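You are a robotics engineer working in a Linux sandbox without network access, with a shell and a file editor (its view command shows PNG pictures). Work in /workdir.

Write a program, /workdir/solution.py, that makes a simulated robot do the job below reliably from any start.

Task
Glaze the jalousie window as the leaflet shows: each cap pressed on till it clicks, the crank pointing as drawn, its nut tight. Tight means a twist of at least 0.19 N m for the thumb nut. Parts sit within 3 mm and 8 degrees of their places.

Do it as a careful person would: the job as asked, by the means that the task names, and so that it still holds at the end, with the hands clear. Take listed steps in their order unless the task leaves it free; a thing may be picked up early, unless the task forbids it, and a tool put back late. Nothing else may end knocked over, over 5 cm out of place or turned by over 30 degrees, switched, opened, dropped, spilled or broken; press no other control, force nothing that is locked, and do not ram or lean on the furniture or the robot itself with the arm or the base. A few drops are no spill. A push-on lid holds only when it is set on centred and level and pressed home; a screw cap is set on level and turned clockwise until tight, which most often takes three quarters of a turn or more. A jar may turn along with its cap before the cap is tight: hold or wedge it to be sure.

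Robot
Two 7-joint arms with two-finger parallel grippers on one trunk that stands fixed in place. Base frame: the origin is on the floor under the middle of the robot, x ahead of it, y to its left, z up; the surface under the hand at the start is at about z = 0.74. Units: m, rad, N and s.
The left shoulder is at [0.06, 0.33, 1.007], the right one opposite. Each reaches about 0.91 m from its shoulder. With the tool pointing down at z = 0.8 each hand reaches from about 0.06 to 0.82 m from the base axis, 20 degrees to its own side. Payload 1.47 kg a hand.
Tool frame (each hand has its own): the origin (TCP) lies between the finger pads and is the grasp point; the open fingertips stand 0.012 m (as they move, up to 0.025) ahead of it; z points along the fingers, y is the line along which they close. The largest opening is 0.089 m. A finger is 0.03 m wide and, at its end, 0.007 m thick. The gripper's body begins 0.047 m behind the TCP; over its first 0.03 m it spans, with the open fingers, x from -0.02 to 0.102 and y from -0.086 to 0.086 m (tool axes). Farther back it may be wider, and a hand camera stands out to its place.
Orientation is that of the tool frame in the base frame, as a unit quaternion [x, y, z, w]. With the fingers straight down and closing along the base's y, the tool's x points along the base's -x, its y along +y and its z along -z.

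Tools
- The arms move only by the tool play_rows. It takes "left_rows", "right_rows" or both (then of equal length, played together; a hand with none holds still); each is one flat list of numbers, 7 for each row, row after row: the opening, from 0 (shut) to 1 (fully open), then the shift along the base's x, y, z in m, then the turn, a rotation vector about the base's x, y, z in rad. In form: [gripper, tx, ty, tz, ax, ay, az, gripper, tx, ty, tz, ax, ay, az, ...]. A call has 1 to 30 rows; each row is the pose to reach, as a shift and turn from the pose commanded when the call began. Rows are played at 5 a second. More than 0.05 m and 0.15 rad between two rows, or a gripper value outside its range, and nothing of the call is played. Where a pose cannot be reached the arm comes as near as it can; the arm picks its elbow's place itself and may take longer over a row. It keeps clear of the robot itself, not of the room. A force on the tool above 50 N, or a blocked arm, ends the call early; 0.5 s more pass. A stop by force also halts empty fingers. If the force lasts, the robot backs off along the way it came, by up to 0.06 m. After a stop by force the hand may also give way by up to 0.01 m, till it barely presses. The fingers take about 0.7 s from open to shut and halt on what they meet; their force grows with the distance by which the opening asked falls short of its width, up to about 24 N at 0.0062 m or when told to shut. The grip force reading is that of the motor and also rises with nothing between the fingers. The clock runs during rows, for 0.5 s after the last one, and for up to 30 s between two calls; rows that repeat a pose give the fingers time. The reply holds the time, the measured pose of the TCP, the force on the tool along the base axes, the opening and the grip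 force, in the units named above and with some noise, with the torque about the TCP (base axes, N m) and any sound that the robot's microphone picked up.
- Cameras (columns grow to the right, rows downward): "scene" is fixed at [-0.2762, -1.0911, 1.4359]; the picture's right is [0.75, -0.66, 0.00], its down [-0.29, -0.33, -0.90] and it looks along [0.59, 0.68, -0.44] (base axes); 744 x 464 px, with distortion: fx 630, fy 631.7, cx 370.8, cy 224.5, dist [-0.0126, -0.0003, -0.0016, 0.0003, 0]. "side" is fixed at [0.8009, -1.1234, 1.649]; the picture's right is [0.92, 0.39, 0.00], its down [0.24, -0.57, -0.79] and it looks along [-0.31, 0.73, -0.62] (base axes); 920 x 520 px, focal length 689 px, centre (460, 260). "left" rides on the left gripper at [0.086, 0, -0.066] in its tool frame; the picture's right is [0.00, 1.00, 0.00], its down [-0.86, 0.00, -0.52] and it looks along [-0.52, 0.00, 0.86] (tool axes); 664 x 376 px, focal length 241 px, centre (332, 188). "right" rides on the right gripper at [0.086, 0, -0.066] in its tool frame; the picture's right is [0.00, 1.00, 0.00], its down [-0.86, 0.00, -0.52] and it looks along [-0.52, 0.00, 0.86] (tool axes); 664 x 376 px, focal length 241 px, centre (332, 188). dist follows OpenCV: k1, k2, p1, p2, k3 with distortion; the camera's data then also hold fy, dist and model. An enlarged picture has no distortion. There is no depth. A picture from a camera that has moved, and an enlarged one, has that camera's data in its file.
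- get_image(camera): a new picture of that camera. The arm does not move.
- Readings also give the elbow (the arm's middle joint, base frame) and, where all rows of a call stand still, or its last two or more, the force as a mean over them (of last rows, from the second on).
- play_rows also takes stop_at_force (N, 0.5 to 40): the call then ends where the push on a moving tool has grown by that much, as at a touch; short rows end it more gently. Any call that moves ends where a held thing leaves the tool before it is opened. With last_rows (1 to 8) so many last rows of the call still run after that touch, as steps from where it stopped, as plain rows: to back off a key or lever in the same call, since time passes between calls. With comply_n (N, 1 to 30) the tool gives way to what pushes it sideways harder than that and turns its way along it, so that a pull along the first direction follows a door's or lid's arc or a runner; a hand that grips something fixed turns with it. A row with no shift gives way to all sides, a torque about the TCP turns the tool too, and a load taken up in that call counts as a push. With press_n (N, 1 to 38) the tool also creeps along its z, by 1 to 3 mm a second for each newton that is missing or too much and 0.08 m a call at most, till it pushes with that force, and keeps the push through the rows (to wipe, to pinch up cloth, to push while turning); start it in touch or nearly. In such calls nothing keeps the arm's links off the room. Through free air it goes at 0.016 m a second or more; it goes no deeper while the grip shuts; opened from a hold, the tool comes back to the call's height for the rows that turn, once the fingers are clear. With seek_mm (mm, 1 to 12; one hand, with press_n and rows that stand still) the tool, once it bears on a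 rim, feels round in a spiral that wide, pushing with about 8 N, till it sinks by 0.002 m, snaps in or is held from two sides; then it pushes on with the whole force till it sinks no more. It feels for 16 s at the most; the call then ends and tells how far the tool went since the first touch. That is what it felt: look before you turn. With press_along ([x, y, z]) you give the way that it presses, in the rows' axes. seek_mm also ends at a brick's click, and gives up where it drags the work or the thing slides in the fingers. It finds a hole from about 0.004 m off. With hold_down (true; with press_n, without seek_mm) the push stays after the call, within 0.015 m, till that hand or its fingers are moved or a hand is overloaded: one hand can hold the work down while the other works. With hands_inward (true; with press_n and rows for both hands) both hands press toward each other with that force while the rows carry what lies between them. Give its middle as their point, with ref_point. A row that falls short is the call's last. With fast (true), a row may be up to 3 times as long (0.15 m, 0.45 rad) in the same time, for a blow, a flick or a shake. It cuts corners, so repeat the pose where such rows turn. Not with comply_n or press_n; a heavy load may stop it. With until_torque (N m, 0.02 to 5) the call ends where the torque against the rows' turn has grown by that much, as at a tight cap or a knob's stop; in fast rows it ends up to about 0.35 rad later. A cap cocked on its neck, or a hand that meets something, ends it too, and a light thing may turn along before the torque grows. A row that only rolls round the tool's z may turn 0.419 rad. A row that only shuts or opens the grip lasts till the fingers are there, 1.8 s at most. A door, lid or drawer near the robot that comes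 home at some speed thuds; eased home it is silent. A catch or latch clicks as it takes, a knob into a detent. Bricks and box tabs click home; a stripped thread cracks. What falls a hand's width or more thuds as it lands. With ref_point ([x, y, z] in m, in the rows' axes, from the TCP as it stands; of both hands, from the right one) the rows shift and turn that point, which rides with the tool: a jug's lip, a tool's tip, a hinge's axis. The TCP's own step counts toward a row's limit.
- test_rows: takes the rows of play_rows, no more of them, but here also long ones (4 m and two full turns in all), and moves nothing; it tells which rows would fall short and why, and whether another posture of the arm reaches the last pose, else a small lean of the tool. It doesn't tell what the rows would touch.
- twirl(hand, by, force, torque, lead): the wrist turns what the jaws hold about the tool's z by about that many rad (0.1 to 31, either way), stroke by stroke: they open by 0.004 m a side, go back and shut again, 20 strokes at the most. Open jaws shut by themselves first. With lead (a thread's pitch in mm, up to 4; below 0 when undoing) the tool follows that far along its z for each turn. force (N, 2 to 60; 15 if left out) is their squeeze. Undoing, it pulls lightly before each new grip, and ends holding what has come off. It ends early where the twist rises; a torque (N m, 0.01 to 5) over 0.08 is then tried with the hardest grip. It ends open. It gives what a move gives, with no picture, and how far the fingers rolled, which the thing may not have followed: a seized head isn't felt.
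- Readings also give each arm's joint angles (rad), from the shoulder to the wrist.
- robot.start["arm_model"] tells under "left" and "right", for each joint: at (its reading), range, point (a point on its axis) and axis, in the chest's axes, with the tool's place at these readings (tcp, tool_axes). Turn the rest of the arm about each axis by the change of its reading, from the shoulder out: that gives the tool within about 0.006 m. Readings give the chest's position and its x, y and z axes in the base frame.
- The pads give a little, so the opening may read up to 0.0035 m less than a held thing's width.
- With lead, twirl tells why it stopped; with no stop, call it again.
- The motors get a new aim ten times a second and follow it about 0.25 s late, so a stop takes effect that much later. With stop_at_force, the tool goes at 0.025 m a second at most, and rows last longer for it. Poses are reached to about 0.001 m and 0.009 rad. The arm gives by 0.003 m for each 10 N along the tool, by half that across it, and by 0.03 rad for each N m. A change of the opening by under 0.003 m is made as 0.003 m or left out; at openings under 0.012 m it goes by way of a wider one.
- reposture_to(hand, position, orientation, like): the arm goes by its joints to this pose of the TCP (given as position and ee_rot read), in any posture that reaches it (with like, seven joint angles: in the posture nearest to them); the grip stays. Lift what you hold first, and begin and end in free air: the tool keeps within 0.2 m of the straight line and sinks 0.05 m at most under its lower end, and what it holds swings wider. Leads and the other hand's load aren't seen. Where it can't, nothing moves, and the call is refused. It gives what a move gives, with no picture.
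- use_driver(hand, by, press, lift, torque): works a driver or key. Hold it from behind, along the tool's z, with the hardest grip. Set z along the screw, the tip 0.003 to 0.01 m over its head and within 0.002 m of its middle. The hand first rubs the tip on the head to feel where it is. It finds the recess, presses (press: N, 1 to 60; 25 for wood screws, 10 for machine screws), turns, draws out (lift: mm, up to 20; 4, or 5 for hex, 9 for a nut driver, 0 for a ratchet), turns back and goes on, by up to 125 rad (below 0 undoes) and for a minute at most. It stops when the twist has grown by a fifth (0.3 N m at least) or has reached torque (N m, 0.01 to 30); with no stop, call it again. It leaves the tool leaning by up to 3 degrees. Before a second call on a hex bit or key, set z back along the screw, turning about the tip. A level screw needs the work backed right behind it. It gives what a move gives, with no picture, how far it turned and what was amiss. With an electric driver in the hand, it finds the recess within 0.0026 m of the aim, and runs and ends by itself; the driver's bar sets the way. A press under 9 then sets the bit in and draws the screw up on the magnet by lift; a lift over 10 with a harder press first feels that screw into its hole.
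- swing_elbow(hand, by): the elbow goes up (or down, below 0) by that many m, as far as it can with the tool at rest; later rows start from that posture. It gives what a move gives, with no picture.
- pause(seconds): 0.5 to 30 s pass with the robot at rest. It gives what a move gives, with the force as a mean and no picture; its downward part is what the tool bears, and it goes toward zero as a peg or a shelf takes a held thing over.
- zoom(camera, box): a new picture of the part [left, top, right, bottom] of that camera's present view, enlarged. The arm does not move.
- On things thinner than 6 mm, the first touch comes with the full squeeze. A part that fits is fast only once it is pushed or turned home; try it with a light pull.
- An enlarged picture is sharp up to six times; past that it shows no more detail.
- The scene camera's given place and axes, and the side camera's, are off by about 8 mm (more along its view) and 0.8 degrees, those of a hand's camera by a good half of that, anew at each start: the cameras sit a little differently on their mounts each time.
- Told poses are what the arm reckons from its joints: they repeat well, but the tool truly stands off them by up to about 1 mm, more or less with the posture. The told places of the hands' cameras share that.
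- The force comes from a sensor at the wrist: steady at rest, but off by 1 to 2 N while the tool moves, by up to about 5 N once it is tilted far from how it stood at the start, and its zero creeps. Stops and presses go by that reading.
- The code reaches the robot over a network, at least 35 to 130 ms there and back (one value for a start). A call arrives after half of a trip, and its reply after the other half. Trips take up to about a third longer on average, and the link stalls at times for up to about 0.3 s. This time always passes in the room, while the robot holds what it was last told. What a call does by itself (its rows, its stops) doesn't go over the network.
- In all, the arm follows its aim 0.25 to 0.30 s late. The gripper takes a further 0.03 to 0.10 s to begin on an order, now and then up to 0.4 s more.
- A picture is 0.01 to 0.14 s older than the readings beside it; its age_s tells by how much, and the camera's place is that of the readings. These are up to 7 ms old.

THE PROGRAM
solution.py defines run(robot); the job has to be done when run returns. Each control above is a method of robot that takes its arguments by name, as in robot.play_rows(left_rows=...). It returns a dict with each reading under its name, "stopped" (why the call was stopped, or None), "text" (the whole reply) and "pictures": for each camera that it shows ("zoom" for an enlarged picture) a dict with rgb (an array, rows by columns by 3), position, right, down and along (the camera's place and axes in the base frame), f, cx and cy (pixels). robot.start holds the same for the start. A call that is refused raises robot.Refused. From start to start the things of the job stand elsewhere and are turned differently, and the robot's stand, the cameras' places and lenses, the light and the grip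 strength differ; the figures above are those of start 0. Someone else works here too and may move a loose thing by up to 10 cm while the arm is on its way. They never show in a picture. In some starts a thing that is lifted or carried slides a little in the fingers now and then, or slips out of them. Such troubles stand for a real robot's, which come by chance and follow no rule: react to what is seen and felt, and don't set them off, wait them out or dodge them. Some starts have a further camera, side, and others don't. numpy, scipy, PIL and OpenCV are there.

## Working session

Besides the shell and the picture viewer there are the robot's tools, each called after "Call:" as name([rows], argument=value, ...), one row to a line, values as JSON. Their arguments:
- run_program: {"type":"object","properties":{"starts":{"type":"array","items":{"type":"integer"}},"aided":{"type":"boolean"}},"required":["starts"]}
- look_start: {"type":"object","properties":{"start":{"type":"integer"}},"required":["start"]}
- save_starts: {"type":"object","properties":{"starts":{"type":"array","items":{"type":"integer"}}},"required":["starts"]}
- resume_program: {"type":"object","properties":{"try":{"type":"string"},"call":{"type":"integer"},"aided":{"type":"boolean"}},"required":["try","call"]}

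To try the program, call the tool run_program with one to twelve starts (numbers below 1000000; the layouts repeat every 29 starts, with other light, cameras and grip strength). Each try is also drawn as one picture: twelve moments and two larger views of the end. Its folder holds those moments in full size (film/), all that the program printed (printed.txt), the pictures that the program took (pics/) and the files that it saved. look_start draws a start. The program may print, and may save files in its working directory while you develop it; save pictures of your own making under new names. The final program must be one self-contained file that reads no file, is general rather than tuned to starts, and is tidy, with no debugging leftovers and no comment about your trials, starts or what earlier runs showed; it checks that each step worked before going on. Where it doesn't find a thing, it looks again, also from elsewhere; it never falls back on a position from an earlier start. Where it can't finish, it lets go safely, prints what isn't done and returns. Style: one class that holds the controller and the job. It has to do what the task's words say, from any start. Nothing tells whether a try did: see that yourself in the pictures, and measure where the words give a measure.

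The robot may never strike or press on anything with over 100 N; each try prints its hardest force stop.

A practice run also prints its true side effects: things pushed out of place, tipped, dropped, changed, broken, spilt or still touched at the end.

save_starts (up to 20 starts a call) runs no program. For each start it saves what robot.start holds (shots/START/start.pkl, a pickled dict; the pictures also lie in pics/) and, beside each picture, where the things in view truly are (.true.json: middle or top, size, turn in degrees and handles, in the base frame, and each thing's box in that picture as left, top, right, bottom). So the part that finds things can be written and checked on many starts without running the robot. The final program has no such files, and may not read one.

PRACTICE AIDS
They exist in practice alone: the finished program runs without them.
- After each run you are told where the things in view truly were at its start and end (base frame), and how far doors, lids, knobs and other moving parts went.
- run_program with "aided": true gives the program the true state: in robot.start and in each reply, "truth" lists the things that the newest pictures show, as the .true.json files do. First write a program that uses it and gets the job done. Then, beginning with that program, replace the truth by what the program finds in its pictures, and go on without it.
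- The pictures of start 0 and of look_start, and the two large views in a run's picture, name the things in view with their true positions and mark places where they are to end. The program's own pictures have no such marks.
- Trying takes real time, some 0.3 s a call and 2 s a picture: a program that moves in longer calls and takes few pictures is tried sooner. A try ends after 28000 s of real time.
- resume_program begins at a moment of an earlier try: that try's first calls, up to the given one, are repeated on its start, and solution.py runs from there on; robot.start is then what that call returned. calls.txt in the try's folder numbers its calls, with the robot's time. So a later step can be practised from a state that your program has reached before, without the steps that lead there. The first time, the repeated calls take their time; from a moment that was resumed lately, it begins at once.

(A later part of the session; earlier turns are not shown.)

```bash
cd /workdir && cat src/d_plan.py src/e_ctrl.py
```

```text
# ---------------------------------------------------------------- room for the hand, and grasps

MARGINS = (0.0012, 0.0025, 0.005, 0.012)


@lru_cache(maxsize=None)
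def hand_points(millimetres):
    """Points all over the hand at this opening, in the tool frame."""
    points = []
    for s in [*finger_solids(millimetres / 1000), *HAND_BODY]:
        front = max(s.top[:, 2].max(), s.bottom[:, 2].max())
        spacing = 0.004 if front > 0 else 0.006 if front > -0.04 else 0.011 if front > -0.17 else 0.02
        corners = np.array([s.bottom, s.top])[:, (0, 1, 3, 2)].reshape(2, 2, 2, 3)
        steps = [np.linspace(0, 1, 2 + int(np.linalg.norm(np.diff(corners, axis=a), axis=3).max() / spacing)) for a in range(3)]
        solid = np.einsum("ai,bj,ck,ijkd->abcd", *[np.c_[1 - t, t] for t in steps], corners)
        skin = np.ones(solid.shape[:3], bool)
        skin[1:-1, 1:-1, 1:-1] = False
        points.append(solid[skin])
    return np.vstack(points)


def relief_cells(points):
    return np.clip(np.round((points[:, :2] + (0.1, 1.0)) * 1000), 0, (1399, 1999)).astype(np.int32)


def make_relief(solids, table):
    """Height maps (millimetres) of the solids on the table, grown by each of the margins."""
    maps = np.full((len(MARGINS), 1400, 2000), int(1000 * table), np.int16)
    for corners in sorted((np.vstack([s.bottom, s.top]) for s in solids), key=lambda c: c[:, 2].max()):
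        hull = cv2.convexHull(relief_cells(corners)[:, ::-1].copy())
        for heights, margin in zip(maps, MARGINS):
            top = int(1000 * (corners[:, 2].max() + margin))
            cv2.fillConvexPoly(heights, hull, top)
            cv2.polylines(heights, [hull], True, top, int(2000 * margin))
    return maps


def room(relief, points):
    """How many of the margins the points keep from all that is under them: 0 where they would touch."""
    rows, columns = relief_cells(points).T
    return int((relief[:, rows, columns] <= 1000 * points[:, 2]).all(1).sum())


def hand_room(relief, tool, opening):
    return room(relief, apply(tool, hand_points(round(1000 * opening))))


def grasp(spot, heading, pitch, slide, floor, width, cost=0.0, skew=0.0, across=None):
    """Fingers round the spot that far along a part, their lowest corner at floor; skew turns the part as they shut."""
    axes = upright(0, pitch)
    tips = np.array([slide + 0.013 * pitch, 0, floor + 0.015 * abs(np.sin(pitch))])
    local = pose(tips - tip_of(width) * axes[:, 2], axes)
    return Record(tool=flat(spot, 0, 0, heading + skew) @ local, held=inverse(flat(spot, 0, 0, heading) @ local),
                  pitch=pitch, slide=slide, floor=floor, width=width, across=across or width, cost=cost)


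def leans(best):
    """Pitches, slides and floors for the fingers, each with its cost; the high floor is for parts between slats."""
    slides = (0, -0.004, 0.004, -0.008, 0.008)
    return ([(pitch, slide, 0.0035, 3 * abs(pitch - best) + (slide / 0.006) ** 2 + 2 * (pitch > 45 * DEG))
             for pitch, slide in product(np.arange(-20, 51, 10) * DEG, slides)]
            + [(pitch, slide, 0.0095, 5 + (slide / 0.006) ** 2) for pitch, slide in product((-3 * DEG, 0), slides)])


def upright_grasps(kind):
    for pitch, slide, floor, cost in leans(0 if kind == "nut" else 20 * DEG):
        if kind == "cap":
            for face, skew in product(range(4), np.array([0, -12, 12, -22, 22, -38, 38]) * DEG):
                width, other = (0.02, 0.023) if face % 2 == 0 else (0.023, 0.02)
                yield grasp(0, face * 90 * DEG, pitch, slide, floor, width, cost + 0.6 * (face % 2) + 10 * abs(skew),
                            skew, width * np.cos(skew) + other * abs(np.sin(skew)))
        elif kind == "nut":
            yield from (grasp(0, h * 15 * DEG, pitch, slide, floor, 0.025, cost) for h in range(24))
        elif floor < 0.005:
            yield from (grasp(0.062, h * 30 * DEG, pitch, slide, 0.015, 0.015, cost + 4) for h in range(12))
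            for x, heading, skew in product((0, 0.012, 0.024, 0.036), (0, np.pi), np.array([0, -10, 10]) * DEG):
                width = 0.024 - 0.13 * max(0, x - 0.012)
                if slide == 0:
                    yield grasp(x, heading, pitch, 0, 0.0025, width, cost + 60 * x + 5 * abs(skew), skew, width + 0.04 * abs(skew))


def fallen_grasps(kind, rest):
    """Grasps on a fallen part. The best are set down at another pitch, which turns it a quarter toward upright."""
    corners = apply(rest, corners_of(SHAPES[kind].solids))
    spot, size = (corners[:, 0].min() + corners[:, 0].max()) / 2, np.ptp(corners, axis=0)
    for heading, (pitch, last) in product((-90 * DEG, 90 * DEG), np.array([(-25, 55), (-12, 57), (55, -25), (42, -27)]) * DEG):
        sense = np.sign(last - pitch)
        if sense * np.sin(heading) * rest[1, 2] > -0.5:
            g = grasp(spot, heading, pitch, 0.008 * sense, 0.0035, size[0], 1 + 5 * (80 * DEG - abs(last - pitch)))
            g.held = grasp(spot, heading, last, -0.008 * sense, 0.0035, size[0]).held
            yield g
    for (pitch, slide, floor, cost), face, skew in product(leans(20 * DEG), range(4), np.array([0, -15, 15, -35, 35]) * DEG):
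        width, other = size[1::-1] if face % 2 == 0 else size[:2]
        if kind != "crank":
            yield grasp(spot, face * 90 * DEG, pitch, slide, floor, width, cost + 3 + 5 * abs(skew),
                        skew, width * np.cos(skew) + other * abs(np.sin(skew)))
        elif face % 2 == 0 and not skew and not slide:
            yield grasp(0.02, face * 90 * DEG, pitch, 0, floor, 0.012 if size[2] < 0.028 else 0.023, cost + 3)


@lru_cache(maxsize=None)
def grasps(kind, index):
    """All ways to take a small part that has this lie, best first."""
    rest = LIES[kind][index].place
    found = sorted(fallen_grasps(kind, rest) if index else upright_grasps(kind), key=lambda g: g.cost)
    for g in found:
        g.tool = inverse(rest) @ g.tool
    return found


@lru_cache(maxsize=None)
def fingertip_holds(kind, index):
    """The ways to set the shut fingertips just over a part's top, best first."""
    rest, spot = LIES[kind][index].place, 0.01 * (kind == "crank") * (1 if index else 2.4)
    top = apply(rest, corners_of(SHAPES[kind].solids[:1]))[:, 2].max()
    slants = [(0, slide) for slide in (0, 0.005, -0.005, 0.01, -0.01)]
    slants += [(pitch, 0.013 * (np.cos(pitch) - pitch) + off) for pitch in (20 * DEG, 40 * DEG) for off in (0, -0.005)]
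    holds = [grasp(spot, heading * DEG, pitch, slide, top + 0.002, 0) for (pitch, slide), heading in product(slants, range(0, 360, 15))]
    for g in holds:
        g.tool = inverse(rest) @ g.tool
    return holds


# ---------------------------------------------------------------- the controller and the job

class Trouble(Exception):
    """A step went wrong in a way that the step itself cannot mend."""


class Slip(Trouble):
    """A part has left the fingers."""


class Glazier:
    def __init__(self, robot):
        self.robot = robot
        self.reading = robot.start
        self.grip = {hand: 1.0 for hand in SIDE}
        self.mount_error = {hand: np.zeros(6) for hand in SIDE}
        chest = np.array(robot.start["chest position"])
        self.shoulder = {hand: chest + robot.start["arm_model"][hand]["point"][1] for hand in SIDE}
        self.table = TABLE
        self.frame = self.leaflet = self.holder = None
        self.loose = []         # the small parts that lie on the table
        self.racked = []        # the slats that stand in the holder
        self.fitted = []        # all that is on the window
        self.obstacles = []     # solids round things that were felt but not seen
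        self.shunned = []       # tool poses at which a grasp has failed
        self.clicks = 0         # how many clicks the microphone has picked up
        self.load = {}          # for each hand that holds a part: that part, with its place in the tool frame

    # ------------------------------------------------------------ readings and moves

    def tool(self, hand):
        return pose(self.reading[hand + "_position"], Rotation.from_quat(self.reading[hand + "_ee_rot"]).as_matrix())

    def opening(self, hand):
        return self.reading[hand + "_grip_width"]

    def holds(self, hand):
        return self.opening(hand) > max(0.002, self.load[hand].width - 0.008)

    def carries_slat(self, hand):
        return hand in self.load and self.load[hand].kind == "slat"

    def wrist_roll(self, hand, tool):
        """Roughly what the last joint reads at this pose."""
        away = tool[:3, 3] - 0.2 * tool[:3, 2] - self.shoulder[hand]
        return wrap(SIDE[hand] * (lean_and_spin(tool[:3, :3])[1] - np.arctan2(away[1], away[0])) - np.pi)

    def stretch(self, hand, tool):
        """The least distance from the shoulder to the wrist at this pose."""
        away = tool[:3, 3] - 0.247 * tool[:3, 2] - self.shoulder[hand]
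        along = away @ tool[:3, 2]
        return np.hypot(along, np.sqrt(max(0, away @ away - along ** 2)) - 0.076)

    def reaches(self, hand, tool):
        """Whether the hand gets to this pose, coming down from the height at which it travels."""
        above = raised(tool, max(0, self.table + TRAVEL_HEIGHT - tool[2, 3]))
        return (max(self.stretch(hand, tool), self.stretch(hand, above)) < ARM_STRETCH
                and abs(self.wrist_roll(hand, tool)) < 2.6)

    def within_reach(self, hand, tool):
        """This pose, drawn toward the shoulder as far as the arm needs."""
        while self.stretch(hand, tool) > ARM_STRETCH - 0.02:
            tool = shift(*0.01 * unit(self.shoulder[hand] - tool[:3, 3])[:2]) @ tool
        return tool

    def rows_to(self, hand, goals, step=0.045, swing=0.14):
        """The poses, one a row, that lead through goals without winding the wrist past its stop."""
        here, poses = self.tool(hand), []
        joint = self.reading[hand + "_joint angles"][6]
        roll = joint + wrap(self.wrist_roll(hand, here) - joint)
        for goal in goals:
            (lean0, spin0), (lean1, spin1) = lean_and_spin(here[:3, :3]), lean_and_spin(goal[:3, :3])
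            spin = wrap(spin1 - spin0)
            goal_roll = roll + wrap(self.wrist_roll(hand, goal) - roll)
            if abs(spin) > 0.3 or abs(goal_roll) > 2.9:
                goal_roll = self.wrist_roll(hand, goal)
                spin += 2 * np.pi * np.round((SIDE[hand] * (goal_roll - roll) - spin) / (2 * np.pi))
            way = goal[:3, 3] - here[:3, 3]
            count = 1 + int(max(np.linalg.norm(way) / step, (abs(spin) + np.linalg.norm(lean1 - lean0)) / swing))
            for part in np.arange(1, count + 1) / count:
                poses.append(pose(here[:3, 3] + part * way, turn(*lean0 + part * (lean1 - lean0))
                                  @ turn(z=spin0 + part * spin) @ FINGERS_DOWN))
            here, roll = goal, goal_roll
        return poses

    def rows(self, hand, poses):
        """The argument of play_rows for these poses, from where the tool stands."""
        here, turned, rows = self.tool(hand), np.zeros(3), []
        for p in poses:
            short = rotation_between(here, p)
            turned = min((short, short - 2 * np.pi * unit(short)), key=lambda t: np.linalg.norm(t - turned))
            rows.append([self.grip[hand], *(p[:3, 3] - here[:3, 3]), *turned])
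        return {hand + "_rows": np.ravel(rows).tolist()}

    def play(self, hand, poses, **options):
        """Plays poses as rows; returns why the call stopped, or None."""
        return self.heed(hand, self.robot.play_rows(**self.rows(hand, poses), **options))

    def heed(self, hand, reading):
        """Takes in the reply to a move."""
        self.reading = reading
        self.clicks += any(line.startswith("heard") and "snap" in line for line in self.reading["text"].splitlines())
        if hand in self.load and ("left the tool" in (self.reading["stopped"] or "") or not self.holds(hand)):
            raise Slip(f"the {self.load.pop(hand).kind} slipped from the fingers")
        return self.reading["stopped"]

    def move(self, hand, *goals, step=0.045, brisk=False):
        """Moves through goals in free air."""
        poses = self.rows_to(hand, goals, *((0.055, 0.25) if brisk else (step,)))
        while poses:
            count = 1
            while count < min(30, len(poses)) and np.linalg.norm(rotation_between(self.tool(hand), poses[count])) < 2.9:
                count += 1
            if self.play(hand, poses[:count], fast=brisk) or distance(self.tool(hand), poses[count - 1]) > 0.012:
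                raise Trouble(f"the {hand} hand did not get through: {self.reading['stopped'] or 'out of reach'}")
            poses = poses[count:]

    def settle(self, hand, goal):
        """Moves to a nearby goal and takes up what the arm leaves of the way."""
        for _ in range(3):
            self.move(hand, goal, step=0.025)
            if distance(self.tool(hand), goal) < 0.0007 and np.linalg.norm(rotation_between(self.tool(hand), goal)) < 0.006:
                break

    def feel(self, hand, goal, force, step=0.004, **options):
        """Moves straight toward goal till the push has grown by force; returns whether it has."""
        poses = self.rows_to(hand, [goal], max(step, distance(self.tool(hand), goal) / 29))
        return bool(self.play(hand, poses, stop_at_force=force, **options))

    def set_grip(self, hand, opening):
        self.grip[hand] = float(np.clip(opening / WIDEST, 0, 1))
        self.play(hand, [self.tool(hand)])

    def route(self, hand, goal):
        """The corners of a way up, across over everything on the table, and down to goal."""
        here, relief = self.tool(hand), self.relief()
        for level in self.table + TRAVEL_HEIGHT + 0.08 * self.carries_slat(hand) + np.arange(5) * 0.04:
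            up, over = (raised(p, max(0, level - p[2, 3])) for p in (here, goal))
            across = self.rows_to(hand, [up, over])[len(self.rows_to(hand, [up])):-1]
            if all(hand_room(relief, p, self.grip[hand] * WIDEST) == len(MARGINS) for p in across):
                break
        return ([up, up] if up[2, 3] > here[2, 3] + 0.01 else []) + ([over, over, goal] if over[2, 3] > goal[2, 3] else [goal])

    def travel(self, hand, goal):
        """Goes to goal over everything on the table, first unwinding the arm if a joint would meet its stop."""
        trial = self.robot.test_rows(**self.rows(hand, self.rows_to(hand, self.route(hand, goal), 0.1, 0.4)[:30]))
        if "every row is in reach" not in trial["text"] or abs(np.take(self.reading[hand + "_joint angles"], (0, 2))).max() > 2.4:
            gate = pose((0.5, SIDE[hand] * 0.42, self.table + 0.33), upright(0, 20 * DEG))
            self.move(hand, *self.route(hand, gate), brisk=not self.carries_slat(hand))
            self.heed(hand, self.robot.reposture_to(hand=hand, position=gate[:3, 3].tolist(), like=PLAIN_POSTURE,
                                                    orientation=Rotation.from_matrix(gate[:3, :3]).as_quat().tolist()))
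        self.move(hand, *self.route(hand, goal), brisk=not self.carries_slat(hand))

    def make_way(self, hand):
        """Takes the hand back to its own side."""
        rest = pose((0.36, SIDE[hand] * 0.52, self.table + 0.33), upright(0, 20 * DEG))
        if distance(self.tool(hand), rest) > 0.05:
            self.travel(hand, rest)

    # ------------------------------------------------------------ cameras

    def look(self, hand, points=None):
        """A picture of the hand's camera, enlarged round points if they are given."""
        size = np.array([664, 376])
        box = [0, 0, *size]
        if points is not None:
            camera = self.tool(hand) @ CAMERA_MOUNT @ twist(self.mount_error[hand])
            pixels = project(Record(camera=camera, f=241.4, centre=size / 2), points)
            half = size / 2 * np.clip((np.ptp(pixels, axis=0) / size).max(), 1 / 6, 1)
            middle = np.clip((pixels.max(0) + pixels.min(0)) / 2, half, size - half)
            box = [*(middle - half), *(middle + half)]
        if box[2] - box[0] > 640:
            picture = self.robot.get_image(camera=hand)["pictures"][hand]
        else:
            picture = self.robot.zoom(camera=hand, box=[round(float(b), 1) for b in box])["pictures"]["zoom"]
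        return make_view(picture, self.mount_error[hand], self.opening(hand))

    def look_at(self, hand, kind, place, around=0.012):
        corners = apply(place, SHAPES[kind].points)
        return self.look(hand, np.vstack([corners + offset for offset in grid([around, around, 0], 2)]))

    def look_down(self, hand, x, y, height):
        """A picture from straight above this point of the table, or from as near to there as the arm gets."""
        axes = upright(0, CAMERA_SLANT)
        self.travel(hand, self.within_reach(hand, pose((x, y, self.table + height) - axes @ CAMERA_MOUNT[:3, 3], axes)))
        return self.look(hand)

    # ------------------------------------------------------------ what stands where

    def solids(self, without=None):
        """All that is known to stand on the table."""
        solids = self.obstacles + ([] if self.frame is None else moved(self.frame, FRAME_BULK))
        solids += [] if self.leaflet is None else moved(self.leaflet, LEAFLET)
        solids += [] if self.holder is None else moved(self.holder, [HOLDER])
        for part in self.loose + self.racked + self.fitted:
            solids += [] if part is without else moved(part.place, SHAPES[part.kind].solids)
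        return solids

    def relief(self, without=None):
        return make_relief(self.solids(without), self.table)

    def calibrate_camera(self, hand):
        """Finds the camera's mount from pictures of the fingers, wide open and nearly shut."""
        views = []
        for opening, sides in ((0.035, [(-1, 1)]), (WIDEST, [(-1,), (1,)])):
            self.set_grip(hand, opening)
            self.reading = self.robot.pause(seconds=0.5)
            for side in sides:
                corners = [(x, s * (opening / 2 + y), tip_of(opening) + z)
                           for s, x, y, z in product(side, (-0.02, 0.02), (-0.004, 0.024), (0.004, -0.055))]
                views.append(self.look(hand, apply(self.tool(hand), corners)))
        result = calibrate(views)
        if result.merit < 0.25:
            raise Trouble(f"the {hand} camera does not show its fingers well")
        self.mount_error[hand] = result.mount_error
        return views

    def find_window(self):
        """Calibrates both cameras and finds the frame and the leaflet."""
        fingers, wide = {}, {}
        for hand, y in (("left", 0.45), ("right", -0.05)):
            self.look_down(hand, 0.55, y, 0.47)
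            fingers[hand], wide[hand] = self.calibrate_camera(hand), self.look(hand)
        frame = find_frame(list(wide.values()), self.table).place
        for hand, x, y in (("left", 0.02, 0.24), ("right", 0.06, -0.1)):
            view = self.look_down(hand, *apply(frame, (x, y, 0))[:2], 0.42)
            found = fit([view], FRAME, frame, [0.01, 0.01, 0.005, 0, 0, 0.03], (0.014, 0.006, 0.003),
                        tries=grid([0.008, 0.008, 0.006, 0, 0, 0.025], 5))
            if found.merit < 0.18:
                raise Trouble("the window frame is not in sight")
            result = calibrate(fingers[hand], [wide[hand], view], found.place, self.mount_error[hand])
            self.mount_error[hand], frame = result.mount_error, result.frame
            if hand == "left":
                self.make_way(hand)
        self.frame, self.table = frame, frame[2, 3]
        leaflet = find_leaflet(view, frame)
        self.leaflet = leaflet.place if leaflet.merit > 0.5 else frame @ shift(0.2)

    def find_slats(self):
        """Finds the holder and the slats that still stand in it."""
        offsets = [y for y in HOLDER_SLOTS if y not in [part.offset for part in self.fitted if part.kind == "slat"]]
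        guess = self.frame @ shift(0.04, 0.38) if self.holder is None else self.holder
        for height in (0.46, 0.40, 0.43, 0.37):
            view = self.look_down("left", *guess[:2, 3] + (0.02, 0), height)
            holder = find_holder(view, self.frame, offsets)
            centred, guess = distance(holder.place, guess) < 0.05, holder.place
            if centred and holder.merit > 0.3 and sorted(map(str, holder.colours)) == sorted(SLAT_COLOURS[-len(offsets):]):
                self.holder = holder.place
                self.racked = [Record(kind="slat", place=holder.place @ shift(0, offset, SLAT_REST), offset=offset, colour=colour)
                               for offset, colour in zip(offsets, holder.colours)]
                return
        raise Trouble("the slats are not in sight")

    def sight_frame(self, views, near):
        """The frame's place as these pictures show it, true above all round the pose near."""
        others = [s for part in self.racked + self.fitted for s in moved(part.place, SHAPES[part.kind].solids)]
        for hand, part in self.load.items():
            others += moved(self.tool(hand) @ part.held, SHAPES[part.kind].solids)
        frame = fit(views, FRAME, self.frame, [0.003, 0.003, 0.002, 0.004, 0.004, 0.004], (0.006, 0.003, 0.0015), others,
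                    grid([0.003, 0.003, 0.002, 0, 0, 0], 5), near)
        return frame.place if frame.merit > 0.15 and frame.seen > 80 else self.frame

    def scan(self, hand, view):
        """Adds the small parts that this picture shows and that are not known yet."""
        correction = self.frame @ inverse(self.sight_frame([view], self.frame))
        view.camera = correction @ view.camera
        spots = spot_parts(view, self.table, outline(view, [*self.solids(), *view.screens], 1))
        for kind, guesses in spots:
            screens = self.solids()
            u, v = np.round(project(view, apply(guesses[0], (0, 0, 0.013)))).astype(int)
            if self.count(kind) < WANTED[kind] and not outline(view, screens, 1)[v, u]:
                close = self.look_at(hand, kind, guesses[0], 0.02)
                close.camera = correction @ close.camera
                best = max((fit_lying(close, kind, guess, screens) for guess in guesses), key=lambda f: f.merit)
                if is_part(close, kind, best, screens):
                    self.loose.append(Record(kind=kind, place=flat(*best.place[:2, 3], self.table, yaw_of(best.place))))

    def count(self, kind):
        return sum(part.kind == kind for part in [*self.loose, *self.racked, *self.fitted, *self.load.values()])

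    def survey(self):
        """Looks over the table, from one place after another, till all the small parts are found."""
        for x, y in ((0, -0.05), (0.04, -0.4), (0.17, -0.14), (-0.12, -0.2), (0.06, -0.16), (-0.06, 0.08), (0.19, -0.3)):
            if all(self.count(kind) == number for kind, number in WANTED.items()):
                return
            self.make_way("left")
            self.grip["right"] = 1.0
            self.scan("right", self.look_down("right", *apply(self.frame, (x, y, 0))[:2], 0.4))
```

```bash
cd /workdir && cat src/f_job.py
```

```text
    # ------------------------------------------------------------ planning

    def seat_room(self, hand, held, width, seats, relief):
        """Of these places for a held part, the one that leaves the hand most room, and that room."""
        tools = [seat @ inverse(held) for seat in seats]
        rooms = [hand_room(relief, tool, width + 0.008) if self.reaches(hand, tool) else 0 for tool in tools]
        return seats[int(np.argmax(rooms))], max(rooms)

    def shuns(self, tool):
        """Whether the hand has had trouble at about this pose."""
        return any(distance(tool, other) < 0.008 and abs(tool - other).max() < 0.25 for other in self.shunned)

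    def plan_grasp(self, hand, part, relief, suits=lambda g: True, limit=np.inf):
        """The best grasp, cheaper than limit, that the hand reaches, has room for, and that suits what follows."""
        best = None
        if np.linalg.norm(part.place[:3, 3] - self.shoulder[hand]) > 0.97:
            return None
        for g in grasps(part.kind):
            if g.cost >= limit:
                break
            tool = part.place @ g.tool
            if not (self.reaches(hand, tool) and suits(g)) or self.shuns(tool):
                continue
            for gap, penalty in ((0.007, 0), (0.004, 1), (0.0025, 3)):
                cost = g.cost + penalty + 0.1 * abs(self.wrist_roll(hand, tool)) + (np.inf, 9, 3, 0.7, 0)[
                    hand_room(relief, tool, g.across + 2 * gap)]
                if cost < limit:
                    best, limit = Record(hand=hand, part=part, grasp=g, opening=g.across + 2 * gap, cost=cost), cost
        return best

    def suiting(self, hand, kind, seats, relief):
        """A test of whether a grasp lets the hand put the part on one of the seats."""
        known = {}

        def suits(g):
            if kind == "nut" and (g.pitch or g.slide) or g.pitch > 45 * DEG or abs(g.slide) > 0.005 or g.width < 0.018:
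                return False
            key = g.held.round(4).tobytes()
            if key not in known:
                known[key] = self.seat_room(hand, g.held, g.width, seats, relief)[1] >= 2
            return known[key]
        return suits

    def plan_direct(self, parts, seats):
        """The best way to take one of the parts so that it can go straight to one of the seats, or None."""
        best = None
        for part in parts:
            relief = self.relief(part)
            for hand in ("right", "left"):
                best = self.plan_grasp(hand, part, relief, self.suiting(hand, part.kind, seats, relief),
                                       6 if best is None else best.cost - 0.3) or best
        return best

    def plan_any(self, parts):
        plans = [self.plan_grasp(hand, part, self.relief(part)) for part in parts for hand in SIDE]
        return min(filter(None, plans), key=lambda p: p.cost + (p.hand == "left"), default=None)

    def plan_drag(self, part):
        """The best way to slide a part to where it lies more in the open, or None."""
        relief, points = self.relief(part), apply(part.place, SHAPES[part.kind].points)
        open_table = cv2.distanceTransform((relief[0] <= 1000 * self.table).astype(np.uint8), cv2.DIST_L2, 5)

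        def clearance(way):
            return open_table[tuple(relief_cells(points + way).T)].min()

        ways = [length * turn(z=k * 22.5 * DEG)[0] for length, k in product((0.015, 0.03), range(16))]
        ways = [way for way in ways if all(clearance(part * way) > clearance(0) for part in (0.3, 0.6, 1))]
        for way, least in product(sorted(ways, key=clearance, reverse=True)[:4], (3, 2)):
            for hand, g in product(("right", "left"), fingertip_holds(part.kind)):
                tool = part.place @ g.tool
                if self.reaches(hand, tool) and not self.shuns(tool) and all(
                        hand_room(relief, shift(*k * way) @ tool, 0) >= least for k in (0, 0.5, 1)):
                    return Record(hand=hand, part=part, grasp=g, opening=0.0, way=way)
        return None

    def free_place(self, hand, part, seats=None):
        """A place on the open table where the hand can set its part down and, with seats, take it up for them."""
        relief = self.relief()
        size = 0.042 if part.kind == "crank" else 0.014
        patch = grid([1, 1, 0], 9) * (size + 0.022)
        patch = patch[np.linalg.norm(patch, axis=1) <= size + 0.0221] + 0.002 * UP
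        spots = sorted(product(np.arange(-0.13, 0.2, 0.015), np.arange(-0.55, -0.25, 0.015)),
                       key=lambda s: np.hypot(s[0] + 0.04, s[1] + 0.2))
        for x, y in spots:
            middle = self.frame @ shift(x, y)
            if x - size < -0.15 or room(relief, apply(middle, patch)) == 0:
                continue
            for yaw in np.array([0, 180, 30, -150, -30, 150, 60, -120, 90, -90, -60, 120]) * DEG:
                place = middle @ flat(0, 0, 0, yaw) @ shift(-0.029 * (part.kind == "crank"))
                if self.seat_room(hand, part.held, part.width, [place], relief)[1] >= 3:
                    there = Record(kind=part.kind, place=place)
                    if seats is None or any(self.plan_grasp(h, there, relief, self.suiting(h, part.kind, seats, relief), 3.5)
                                            for h in SIDE):
                        return place
        raise Trouble(f"there is no free place for the {part.kind}")

    # ------------------------------------------------------------ taking and setting down

    def forget(self, part):
        for parts in (self.loose, self.racked, self.fitted):
            parts[:] = [p for p in parts if p is not part]

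    def come_down(self, plan):
        """Checks that the part still lies there and brings the fingers down to it; returns the part's place."""
        hand, part, g = plan.hand, plan.part, plan.grasp
        self.make_way(OTHER[hand])
        self.grip[hand] = plan.opening / WIDEST
        screens, relief, tool = self.solids(part), self.relief(part), part.place @ g.tool
        points = apply(part.place, SHAPES[part.kind].points)
        points = points[points[:, 2] > self.table + 0.01]
        overhead = upright(0, CAMERA_SLANT)
        overhead = self.within_reach(hand, pose(points.mean(0) + 0.27 * UP - overhead @ CAMERA_MOUNT[:3, 3], overhead))
        hovers = [p for p in (raised(tool, h) for h in (0.035, 0.06, 0.09, 0.12, 0.16)) if hand_room(relief, p, plan.opening) >= 3]
        clear = [p for p in hovers if blocked(points, (p @ CAMERA_MOUNT)[:3, 3],
                                              screens + moved(p, finger_solids(plan.opening, 0.003))).mean() < 0.2]
        self.travel(hand, clear[0] if clear else overhead)
        view = self.look_at(hand, part.kind, part.place)
        found = fit_lying(view, part.kind, part.place, screens, 0.005)
        if not is_part(view, part.kind, found, screens, 0.3) or distance(found.place, part.place) > 0.005:
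            raise Trouble(f"a {part.kind} is no longer where it lay")
        tool = found.place @ g.tool
        if not clear:
            self.travel(hand, raised(tool, 0.16))
        self.settle(hand, raised(tool, 0.035 if hand_room(relief, tool, plan.opening) >= 3 else self.tool(hand)[2, 3] - tool[2, 3]))
        if self.feel(hand, tool, 5) and self.tool(hand)[2, 3] > tool[2, 3] + 0.003:
            self.shunned.append(tool)
            raise Trouble(f"the fingers touched something on the way down to a {part.kind}")
        return found.place

    def take(self, plan):
        """Grips a part that lies on the table and lifts it off."""
        hand, part, g = plan.hand, plan.part, plan.grasp
        tool = self.come_down(plan) @ g.tool
        held = inverse(self.tool(hand)) @ tool @ g.held
        self.set_grip(hand, 0)
        if not g.width - 0.005 < self.opening(hand) < g.width + 0.005:
            self.set_grip(hand, plan.opening)
            self.shunned.append(tool)
            raise Trouble(f"the fingers did not shut on the {part.kind}")
        held[1, 3] = g.held[1, 3]
        self.forget(part)
        self.load[hand] = Record(kind=part.kind, held=held, width=g.width, troubles=0)
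        self.move(hand, raised(self.tool(hand), 0.03))

    def drag(self, plan):
        """Slides a part over the table, with the shut fingertips pressed on its top."""
        hand, place = plan.hand, self.come_down(plan)
        start = self.tool(hand)
        self.play(hand, [shift(*part * plan.way) @ start for part in np.clip(np.arange(-6, 16) / 14, 0, 1)],
                  press_n=4, press_along=[0, 0, -1])
        self.forget(plan.part)
        self.scan(hand, self.look_down(hand, *(place[:3, 3] + plan.way)[:2], 0.33))

    def take_any(self, wanted):
        """Takes a wanted part in whatever way is best, sliding it into the open first if need be; returns the hand."""
        for drags_left in (3, 2, 1, 0):
            parts = list(filter(wanted, self.loose))
            plan = self.plan_any(parts)
            pull = drags_left and (plan is None or plan.cost > 5) and next(filter(None, map(self.plan_drag, parts)), None)
            if not pull:
                break
            self.drag(pull)
        if plan is None:
            raise Trouble("no part that is needed is in sight and in reach")
        self.take(plan)
        return plan.hand

    def check_load(self, hand, view):
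        """Measures how the small part sits between the fingers."""
        part, tool = self.load[hand], self.tool(hand)
        place = tool @ part.held
        view.screens = moved(tool, finger_solids(part.width, -0.0008))
        pads = tool @ shift(z=tip_of(part.width) - 0.006)
        shape = SHAPES[part.kind]
        shape = Record(**{**vars(shape), "crease": shape.crease & (part.kind != "cap")})
        sigmas = {"cap": [0.002, 0.0005, 0.002, 0.004, 0.04, 0.004], "crank": [0.002, 0.0005, 0.002, 0.015, 0.04, 0.03],
                  "nut": [0.002, 0.00005, 0.001, 0.005, 0.03, 0]}[part.kind]
        found = fit([view], shape, place, sigmas, (0.005, 0.002, 0.001, 0.0006),
                    tries=grid([0.004, 0, 0.004, 0, 0.15, 0], 7), pivot=pads)
        if found.merit < (0.08 if part.kind == "nut" else 0.15):
            raise Trouble(f"the {part.kind} does not sit in the fingers as it should")
        part.held = inverse(tool) @ found.place

    def set_down(self, hand, seats=None):
        """Puts the small part in the hand on the open table."""
        part = self.load[hand]
        for _ in range(3):
            place = self.free_place(hand, part, seats)
            self.travel(hand, raised(place, 0.04) @ inverse(part.held))
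            if self.lower(hand, place, -0.008, 2.5, 0.002) < 0.008:
                break
            self.obstacles.append(rod(*(self.tool(hand) @ part.held)[:2, 3], (self.table, self.table + 0.035), 0.04))
        else:
            raise Trouble(f"something lies wherever the {part.kind} is to go")
        del self.load[hand]
        self.loose.append(Record(kind=part.kind, place=place))
        self.set_grip(hand, part.width + 0.012)
        self.move(hand, raised(self.tool(hand), 0.04))

    def in_frame(self, part):
        return (abs(apply(inverse(self.frame), part.place[:3, 3])[:2]) < FRAME_HALF).all()

    def clear_frame(self):
        """Moves the small parts that lie within the frame out of it, since the slats would shut them in."""
        while self.load or any(map(self.in_frame, self.loose)):
            self.set_down(next(iter(self.load), None) or self.take_any(self.in_frame))

    # ------------------------------------------------------------ slats

    def take_slat(self, colour, seat):
        """Lifts a slat of this colour out of the holder with the left hand, gripped so that it can go on to seat."""
        slat = next(s for s in self.racked if s.colour == colour)
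        for pitch in np.arange(20, 46, 5) * DEG:
            g = grasp(0, 0, 0, pitch, 0, SLAT_HEIGHT - 0.032, 0.006, 0.006, 0)
            if all(self.stretch("left", raised(p, 0.14) @ g.tool) < ARM_STRETCH - 0.005 for p in (slat.place, seat)):
                break
        self.grip["left"] = 0.026 / WIDEST
        self.travel("left", raised(slat.place, 0.11) @ g.tool)
        view = self.look("left")
        found = fit([view], SHAPES["slat"], slat.place, [0.004, 0.004, 0.0005, 0.01, 0.002, 0.02], (0.006, 0.003, 0.0015),
                    self.solids(slat), grid([0.005, 0.004, 0, 0, 0, 0.02], 5), slat.place @ shift(z=SLAT_HEIGHT))
        if found.merit < 0.25 or distance(found.place, slat.place) > 0.008 or slat_colour(view, found.place) != colour:
            raise Trouble(f"the {colour} slat is no longer where it stood")
        place = flat(*apply(found.place, (0, 0, SLAT_HEIGHT))[:2], slat.place[2, 3], yaw_of(found.place))
        self.settle("left", raised(place, 0.04) @ g.tool)
        if self.feel("left", place @ g.tool, 5):
            raise Trouble("the fingers touched something on the way down to a slat")
        self.set_grip("left", 0)
        if not 0.002 < self.opening("left") < 0.009:
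            self.set_grip("left", 0.026)
            raise Trouble("the fingers did not shut on the slat")
        self.forget(slat)
        self.load["left"] = Record(kind="slat", held=g.held, width=0.006, offset=slat.offset, troubles=0)
        self.move("left", raised(self.tool("left"), 0.05), step=0.015)

    def slat_from_side(self, place, loose):
        """Where the right camera, from the side, sees a slat relative to the frame; None if it is not about at place."""
        view = self.look("right", apply(place, list(product((-0.135, 0.135), (0,), (-0.03, 0.11)))))
        view.screens += moved(self.tool("left"), [*finger_solids(self.opening("left"), 0.003), *HAND_BODY])
        frame = self.sight_frame([view], place)
        guess = frame @ inverse(self.frame) @ place
        found = fit([view], SHAPES["slat"], guess, [loose, 0.001, loose, 0.005, 10 * loose, 0.005], (2 * loose, 0.005, 0.002),
                    moved(frame, FRAME_BULK), grid([1.5 * loose, 0, 1.5 * loose, 0, 10 * loose, 0], 9), guess @ shift(z=0.085))
        return inverse(frame) @ found.place if found.merit > 0.2 else None

    def line_up_slat(self, slot):
        """Brings the slat over its slot by both cameras; returns the frame's place as the left hand finds it."""
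        slat, over = self.load["left"], shift(0, SLOTS[slot], CLIP_TOP)
        self.travel("left", self.frame @ raised(over, 0.04) @ inverse(slat.held))
        frame = self.sight_frame([self.look("left")], self.frame @ over)
        for loose, height in ((0.012, 0.012), (0.003, 0.005)):
            seen = self.slat_from_side(self.tool("left") @ slat.held, loose)
            if seen is None:
                raise Trouble("the slat does not sit in the fingers as it should")
            known = inverse(frame) @ self.tool("left") @ slat.held
            known[:3, :3] = known[:3, :3] @ turn(y=rotation_between(known, seen)[1])
            known[(0, 2), 3] = seen[(0, 2), 3]
            slat.held = inverse(self.tool("left")) @ frame @ known
            self.settle("left", frame @ raised(over, height) @ inverse(slat.held))
        return frame

    def fit_slat(self, slot):
        """Takes a slat to its slot and lowers it into the clips, with the right camera watching from the side."""
        seat = shift(0, SLOTS[slot], SLAT_SEAT)
        axes = turn(x=40 * DEG) @ upright(0, CAMERA_SLANT)
        if self.tool("left")[1, 3] < (self.frame @ seat)[1, 3] - 0.01:
            self.make_way("left")
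        self.grip["right"] = 1.0
        self.travel("right", self.frame @ pose((0, SLOTS[slot] - 0.33, 0.33) - axes @ CAMERA_MOUNT[:3, 3], axes))
        if "left" not in self.load:
            self.take_slat(SLAT_COLOURS[slot], self.frame @ seat)
        frame, slat = self.line_up_slat(slot), self.load["left"]
        self.feel_in(frame @ seat, slat)
        self.load.pop("left", None)
        self.fitted.append(Record(kind="slat", place=self.frame @ seat, offset=slat.offset))
        self.set_grip("left", 0.022)
        self.move("left", raised(self.tool("left"), 0.08))
        self.slat_from_side(self.frame @ seat, 0.003)

    def feel_in(self, seat, slat):
        """Lowers the slat into the clips' mouths and on down their channels, till it stands."""
        mouth = CLIP_TOP - SLAT_SEAT
        try:
            for height, force, step, pushes in ((mouth - 0.012, 5, 0.002, 1), (0.008, 12, 0.005, 1), (-0.006, 5, 0.0015, 3)):
                if all(self.lower("left", seat, height, force, step) > max(height + 0.003, 0.003) for _ in range(pushes)):
                    raise Trouble("the slat does not go down its slot")
        except Slip:
            if (self.tool("left") @ slat.held)[2, 3] > seat[2, 3] + mouth:
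                raise

    # ------------------------------------------------------------ caps, crank and nut

    def fetch(self, kind, seats):
        """Takes a part so that it can go on one of the seats, setting it down anew first if need be; returns the hand."""
        for hand in self.load:
            return hand
        for _ in range(3):
            parts = [part for part in self.loose if part.kind == kind]
            plan = self.plan_direct(parts, seats)
            if plan is not None:
                self.take(plan)
                return plan.hand
            self.set_down(self.take_any(lambda part: part.kind == kind), seats)
        raise Trouble(f"the {kind} cannot be gripped the right way")

    def aim(self, hand, seats, shape, mount, top):
        """Holds the part beside the shape that stands at mount, top high, and measures both; returns its seat."""
        part, relief = self.load[hand], self.relief()
        seat = self.seat_room(hand, part.held, part.width, seats, relief)[0]
        over = raised(seat, self.table + top + 0.012 - seat[2, 3]) @ inverse(part.held)
        points = apply(mount, shape.points)
        tip = np.array([*seat[:2, 3], self.table + top])

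        def hidden(tool):
            screens = moved(tool @ part.held, SHAPES[part.kind].solids) + moved(tool, finger_solids(part.width))
            return (blocked(points[points[:, 2] > tip[2] - 0.02], (tool @ CAMERA_MOUNT)[:3, 3], screens).mean().round(1)
                    + (hand_room(relief, tool, part.width) < 3))

        self.travel(hand, min((shift(*x * unit(over[:2, 0]) + y * over[:2, 1]) @ over
                               for x, y in ((-0.026, 0), (-0.015, 0.024), (-0.015, -0.024), (0, 0))), key=hidden))
        frame = self.sight_frame([self.look(hand)], pose(tip))
        corners = apply(self.tool(hand) @ part.held, SHAPES[part.kind].points)
        view = self.look(hand, np.vstack([*(corners + offset for offset in grid([0.006] * 3, 2)), tip + grid([0.018, 0.018, 0], 2)]))
        self.check_load(hand, view)
        correction = frame @ inverse(self.frame)
        screens = [s for p in self.fitted for s in moved(correction @ p.place, SHAPES[p.kind].solids)]
        screens += moved(self.tool(hand) @ part.held, SHAPES[part.kind].solids)
        found = fit([view], shape, correction @ mount, [0.001, 0.001, 0.0003, 0.002, 0.002, 0.002], (0.003, 0.001, 0.0006),
                    screens, grid([0.0015, 0.0015, 0, 0, 0, 0], 5), pose(tip))
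        return (found.place @ inverse(mount) if found.merit > 0.15 else correction) @ seat

    def lower(self, hand, seat, height, force, step=0.001):
        """Lowers the held part toward this height over its seat, till it bears; returns the height that it got to."""
        held = self.load[hand].held
        self.feel(hand, raised(seat, height) @ inverse(held), force, step)
        return (self.tool(hand) @ held)[2, 3] - seat[2, 3]

    def slip_over(self, hand, seat, rim):
        """Gets the held part past a rim that high over its seat, feeling round if it bears on it; returns the seat."""
        for x, y in ((0, 0), (1, 0), (-1, 0), (0, 1), (0, -1), (1, 1), (-1, 1), (-1, -1), (1, -1)):
            tried = shift(0.0014 * x, 0.0014 * y) @ seat
            self.settle(hand, raised(tried, rim + 0.003) @ inverse(self.load[hand].held))
            if self.lower(hand, tried, rim - 0.005, 3) < rim - 0.0035:
                return tried
            self.move(hand, raised(self.tool(hand), 0.004))
        raise Trouble(f"the {self.load[hand].kind} does not go on")

    def fitted_at(self, kind, place):
        return next((part for part in self.fitted if part.kind == kind and distance(part.place, place) < 0.01), None)

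    def leave(self, hand, place, **notes):
        """Lets go of the held part on the window and takes the hand off it."""
        part = self.load.pop(hand)
        self.fitted.append(Record(kind=part.kind, place=place, hand=hand, tool=self.tool(hand), **notes))
        self.set_grip(hand, part.width + 0.01)
        self.move(hand, raised(self.tool(hand), 0.035))
        return self.fitted[-1]

    def confirm(self, part):
        """Looks whether a part is on the window where it was left; returns its place."""
        hand, over = part.hand, raised(part.tool, 0.035)
        if distance(self.tool(hand), over) > 0.005:
            self.make_way(OTHER[hand])
            self.travel(hand, over)
        view = self.look_at(hand, part.kind, part.place)
        screens = [s for p in self.fitted if p is not part and p.kind != "slat" for s in moved(p.place, SHAPES[p.kind].solids)]
        found = fit([view], SHAPES[part.kind], part.place, [0.002, 0.002, 0.004, 0.05, 0.08, 0.05 * (part.kind != "nut")],
                    (0.005, 0.002, 0.001), screens, grid([0.002, 0.002, 0.006, 0, 0.1 * (part.kind == "crank"), 0], 5))
        if found.merit < 0.22:
            self.forget(part)
            raise Trouble(f"the {part.kind} is not where it was put")
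        return found.place

    def press_home(self, cap):
        """Presses a cap down with the tips of the shut fingers."""
        hand, relief = cap.hand, self.relief(cap)
        top = apply(cap.place, (0, 0, CAP_HEIGHT))
        for pitch, heading in product(np.arange(0, 41, 10) * DEG, np.array([0, 45, -45, 90, -90]) * DEG):
            axes = upright(heading, pitch)
            tool = pose(top - axes @ (-0.013 * (pitch > 0), 0, tip_of(0)), axes)
            if self.reaches(hand, tool) and hand_room(relief, raised(tool, 0.002), 0) >= 2:
                self.grip[hand] = 0.0
                self.travel(hand, raised(tool, 0.01))
                self.feel(hand, raised(tool, -0.025), 26, 0.0012)
                self.move(hand, raised(self.tool(hand), 0.03))
                self.set_grip(hand, 0.03)
                return

    def fit_cap(self, side, slot):
        """Sets a cap on its clip and presses it till it clicks."""
        mount = self.frame @ shift(0, SLOTS[slot])
        place = mount @ shift(side * CLIP_X, 0, CAP_SEAT)
        cap = self.fitted_at("cap", place)
        if cap is None:
            seats = [place, place @ flat(0, 0, 0, np.pi)]
            hand = self.fetch("cap", seats)
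            seat = self.aim(hand, seats, CLIPS[side], mount, CLIP_TOP)
            clicks = self.clicks
            self.lower(hand, self.slip_over(hand, seat, CLIP_TOP - CAP_SEAT), -0.018, 15)
            cap = self.leave(hand, place, clicks_before=clicks)
        self.confirm(cap)
        if self.clicks == cap.clicks_before:
            self.press_home(cap)
            self.confirm(cap)
        if self.clicks == cap.clicks_before:
            raise Trouble("the cap has not clicked")

    def fit_crank(self):
        """Sets the crank on the spindle's hexagon, pointing as drawn."""
        place = self.frame @ flat(*SPINDLE, CRANK_SEAT, CRANK_YAW)
        crank = self.fitted_at("crank", place)
        if crank is None:
            hand = self.fetch("crank", [place])
            seat = self.slip_over(hand, self.aim(hand, [place], STEM, self.frame, SPINDLE_TOP), SPINDLE_TOP - CRANK_SEAT)
            self.lower(hand, seat, HEXAGON_TOP - CRANK_SEAT + 0.002, 3, 0.003)
            if self.lower(hand, seat, -0.005, 5) > 0.003:
                self.play(hand, [self.tool(hand)] * 5, press_n=10, seek_mm=2, press_along=[0, 0, -1])
                if self.lower(hand, seat, -0.005, 5) > 0.003:
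                    raise Trouble("the crank does not go down on the hexagon")
            crank = self.leave(hand, place)
        self.confirm(crank)

    def roll(self, hand, angle, step=0.41, **options):
        """Turns the upright tool clockwise on the spot; returns why it stopped."""
        here, count = self.tool(hand), int(abs(angle) / step) + 1
        return self.play(hand, [pose(here[:3, 3], turn(z=-angle * part) @ here[:3, :3])
                                for part in np.arange(1, count + 1) / count], **options)

    def new_hold(self, hand, point, joint):
        """Opens the fingers round the nut, rolls back till the wrist is at this angle, and shuts them again."""
        self.set_grip(hand, 0.034)
        self.roll(hand, joint + SIDE[hand] * self.reading[hand + "_joint angles"][6])
        self.settle(hand, flat(*point, lean_and_spin(self.tool(hand)[:3, :3])[1]) @ pose(axes=FINGERS_DOWN))
        self.set_grip(hand, 0)
        if abs(self.opening(hand) - 0.024) > 0.004:
            raise Trouble("the fingers did not shut on the nut")

    def run_nut_down(self, hand, point):
        """Turns the nut down, stroke by stroke, till it bears on the crank; returns where the TCP then is."""
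        for _ in range(20):
            self.new_hold(hand, point, -2.2)
            if self.roll(hand, 4.4, until_torque=0.08):
                return point
            point = point - min(THREAD_PITCH * 4.4 / (2 * np.pi), point[2] - self.table - NUT_SEAT - 0.027) * UP
        raise Trouble("the nut turns without coming tight")

    def twist_nut(self, hand, point, torque):
        """Takes a new hold and turns slowly; returns whether the twist has risen to torque."""
        self.new_hold(hand, point, 0)
        return "torque" in (self.roll(hand, 1.2, 0.045, until_torque=torque) or "")

    def fit_nut(self):
        """Sets the nut on the spindle and turns it down till it is tight."""
        seats = [self.frame @ flat(*SPINDLE, NUT_SEAT, k * 30 * DEG) for k in range(12)]
        nut = self.fitted_at("nut", seats[0])
        if nut is None:
            hand = self.fetch("nut", seats)
            seat = self.slip_over(hand, self.aim(hand, seats, STEM, self.frame, SPINDLE_TOP), SPINDLE_TOP - NUT_SEAT)
            self.lower(hand, seat, 0, 3)
            del self.load[hand]
            nut = Record(kind="nut", place=seat, hand=hand, tool=self.tool(hand))
            self.fitted.append(nut)
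        else:
            hand, self.grip[nut.hand] = nut.hand, 0.036 / WIDEST
            self.confirm(nut)
            self.feel(hand, nut.tool, 4)
        point = self.run_nut_down(hand, np.array([*nut.place[:2, 3], self.tool(hand)[2, 3]]))
        for _ in range(3):
            tight = self.twist_nut(hand, point, NUT_AIM)
        tight = tight or self.twist_nut(hand, point, NUT_TIGHT + 0.02)
        self.set_grip(hand, 0.036)
        nut.tool = self.tool(hand)
        self.move(hand, raised(nut.tool, 0.035))
        if self.confirm(nut)[2, 3] > nut.place[2, 3] + 0.005 or not tight:
            raise Trouble("the nut is not tight")

    # ------------------------------------------------------------ the job

    def recover(self):
        """After trouble: raises the hands, and gives up a hold that has failed twice."""
        for hand in SIDE:
            if hand not in self.load and self.opening(hand) < 0.002:
                self.set_grip(hand, 0.02)
            height = self.table + TRAVEL_HEIGHT - self.tool(hand)[2, 3]
            if height > 0.005:
                self.feel(hand, raised(self.tool(hand), height), 20, 0.01)
        for hand in sorted(set(SIDE) - set(self.load), key=lambda h: -SIDE[h] * self.tool(h)[1, 3]):
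            if SIDE[hand] * (self.tool(hand)[1, 3] - self.tool(OTHER[hand])[1, 3]) < 0.3:
                self.make_way(hand)
        for hand, part in list(self.load.items()):
            part.troubles += 1
            if part.troubles > 1 and part.kind != "slat":
                self.set_down(hand)
        if not self.load:
            self.loose, self.racked, self.obstacles = [], [], []

    def take_stock(self):
        """Looks for whatever is not known."""
        if self.frame is None:
            self.find_window()
        if not self.load:
            if self.count("slat") < len(SLOTS):
                self.find_slats()
            self.survey()

    def attempt(self, task, step):
        """Does a step, anew after trouble; returns whether it is done."""
        for tried in range(6):
            try:
                if tried:
                    self.recover()
                self.take_stock()
                step()
                return True
            except (Trouble, self.robot.Refused) as trouble:
                print(f"{task}: {trouble}")
        return False

    def glaze(self):
        steps = [("clearing the frame", self.clear_frame)]
        steps += [(f"slat {slot + 1}", partial(self.fit_slat, slot)) for slot in range(len(SLOTS))]
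        steps += [(f"{'far' if side > 0 else 'near'} cap {slot + 1}", partial(self.fit_cap, side, slot))
                  for side in CAP_SIDES for slot in range(len(SLOTS))]
        steps += [("the crank", self.fit_crank), ("the thumb nut", self.fit_nut)]
        while steps and self.attempt(*steps[0]):
            steps.pop(0)
        for hand in SIDE:
            self.make_way(hand)
        print("Not done: " + ", ".join(task for task, _ in steps) if steps else "The window is glazed.")
```

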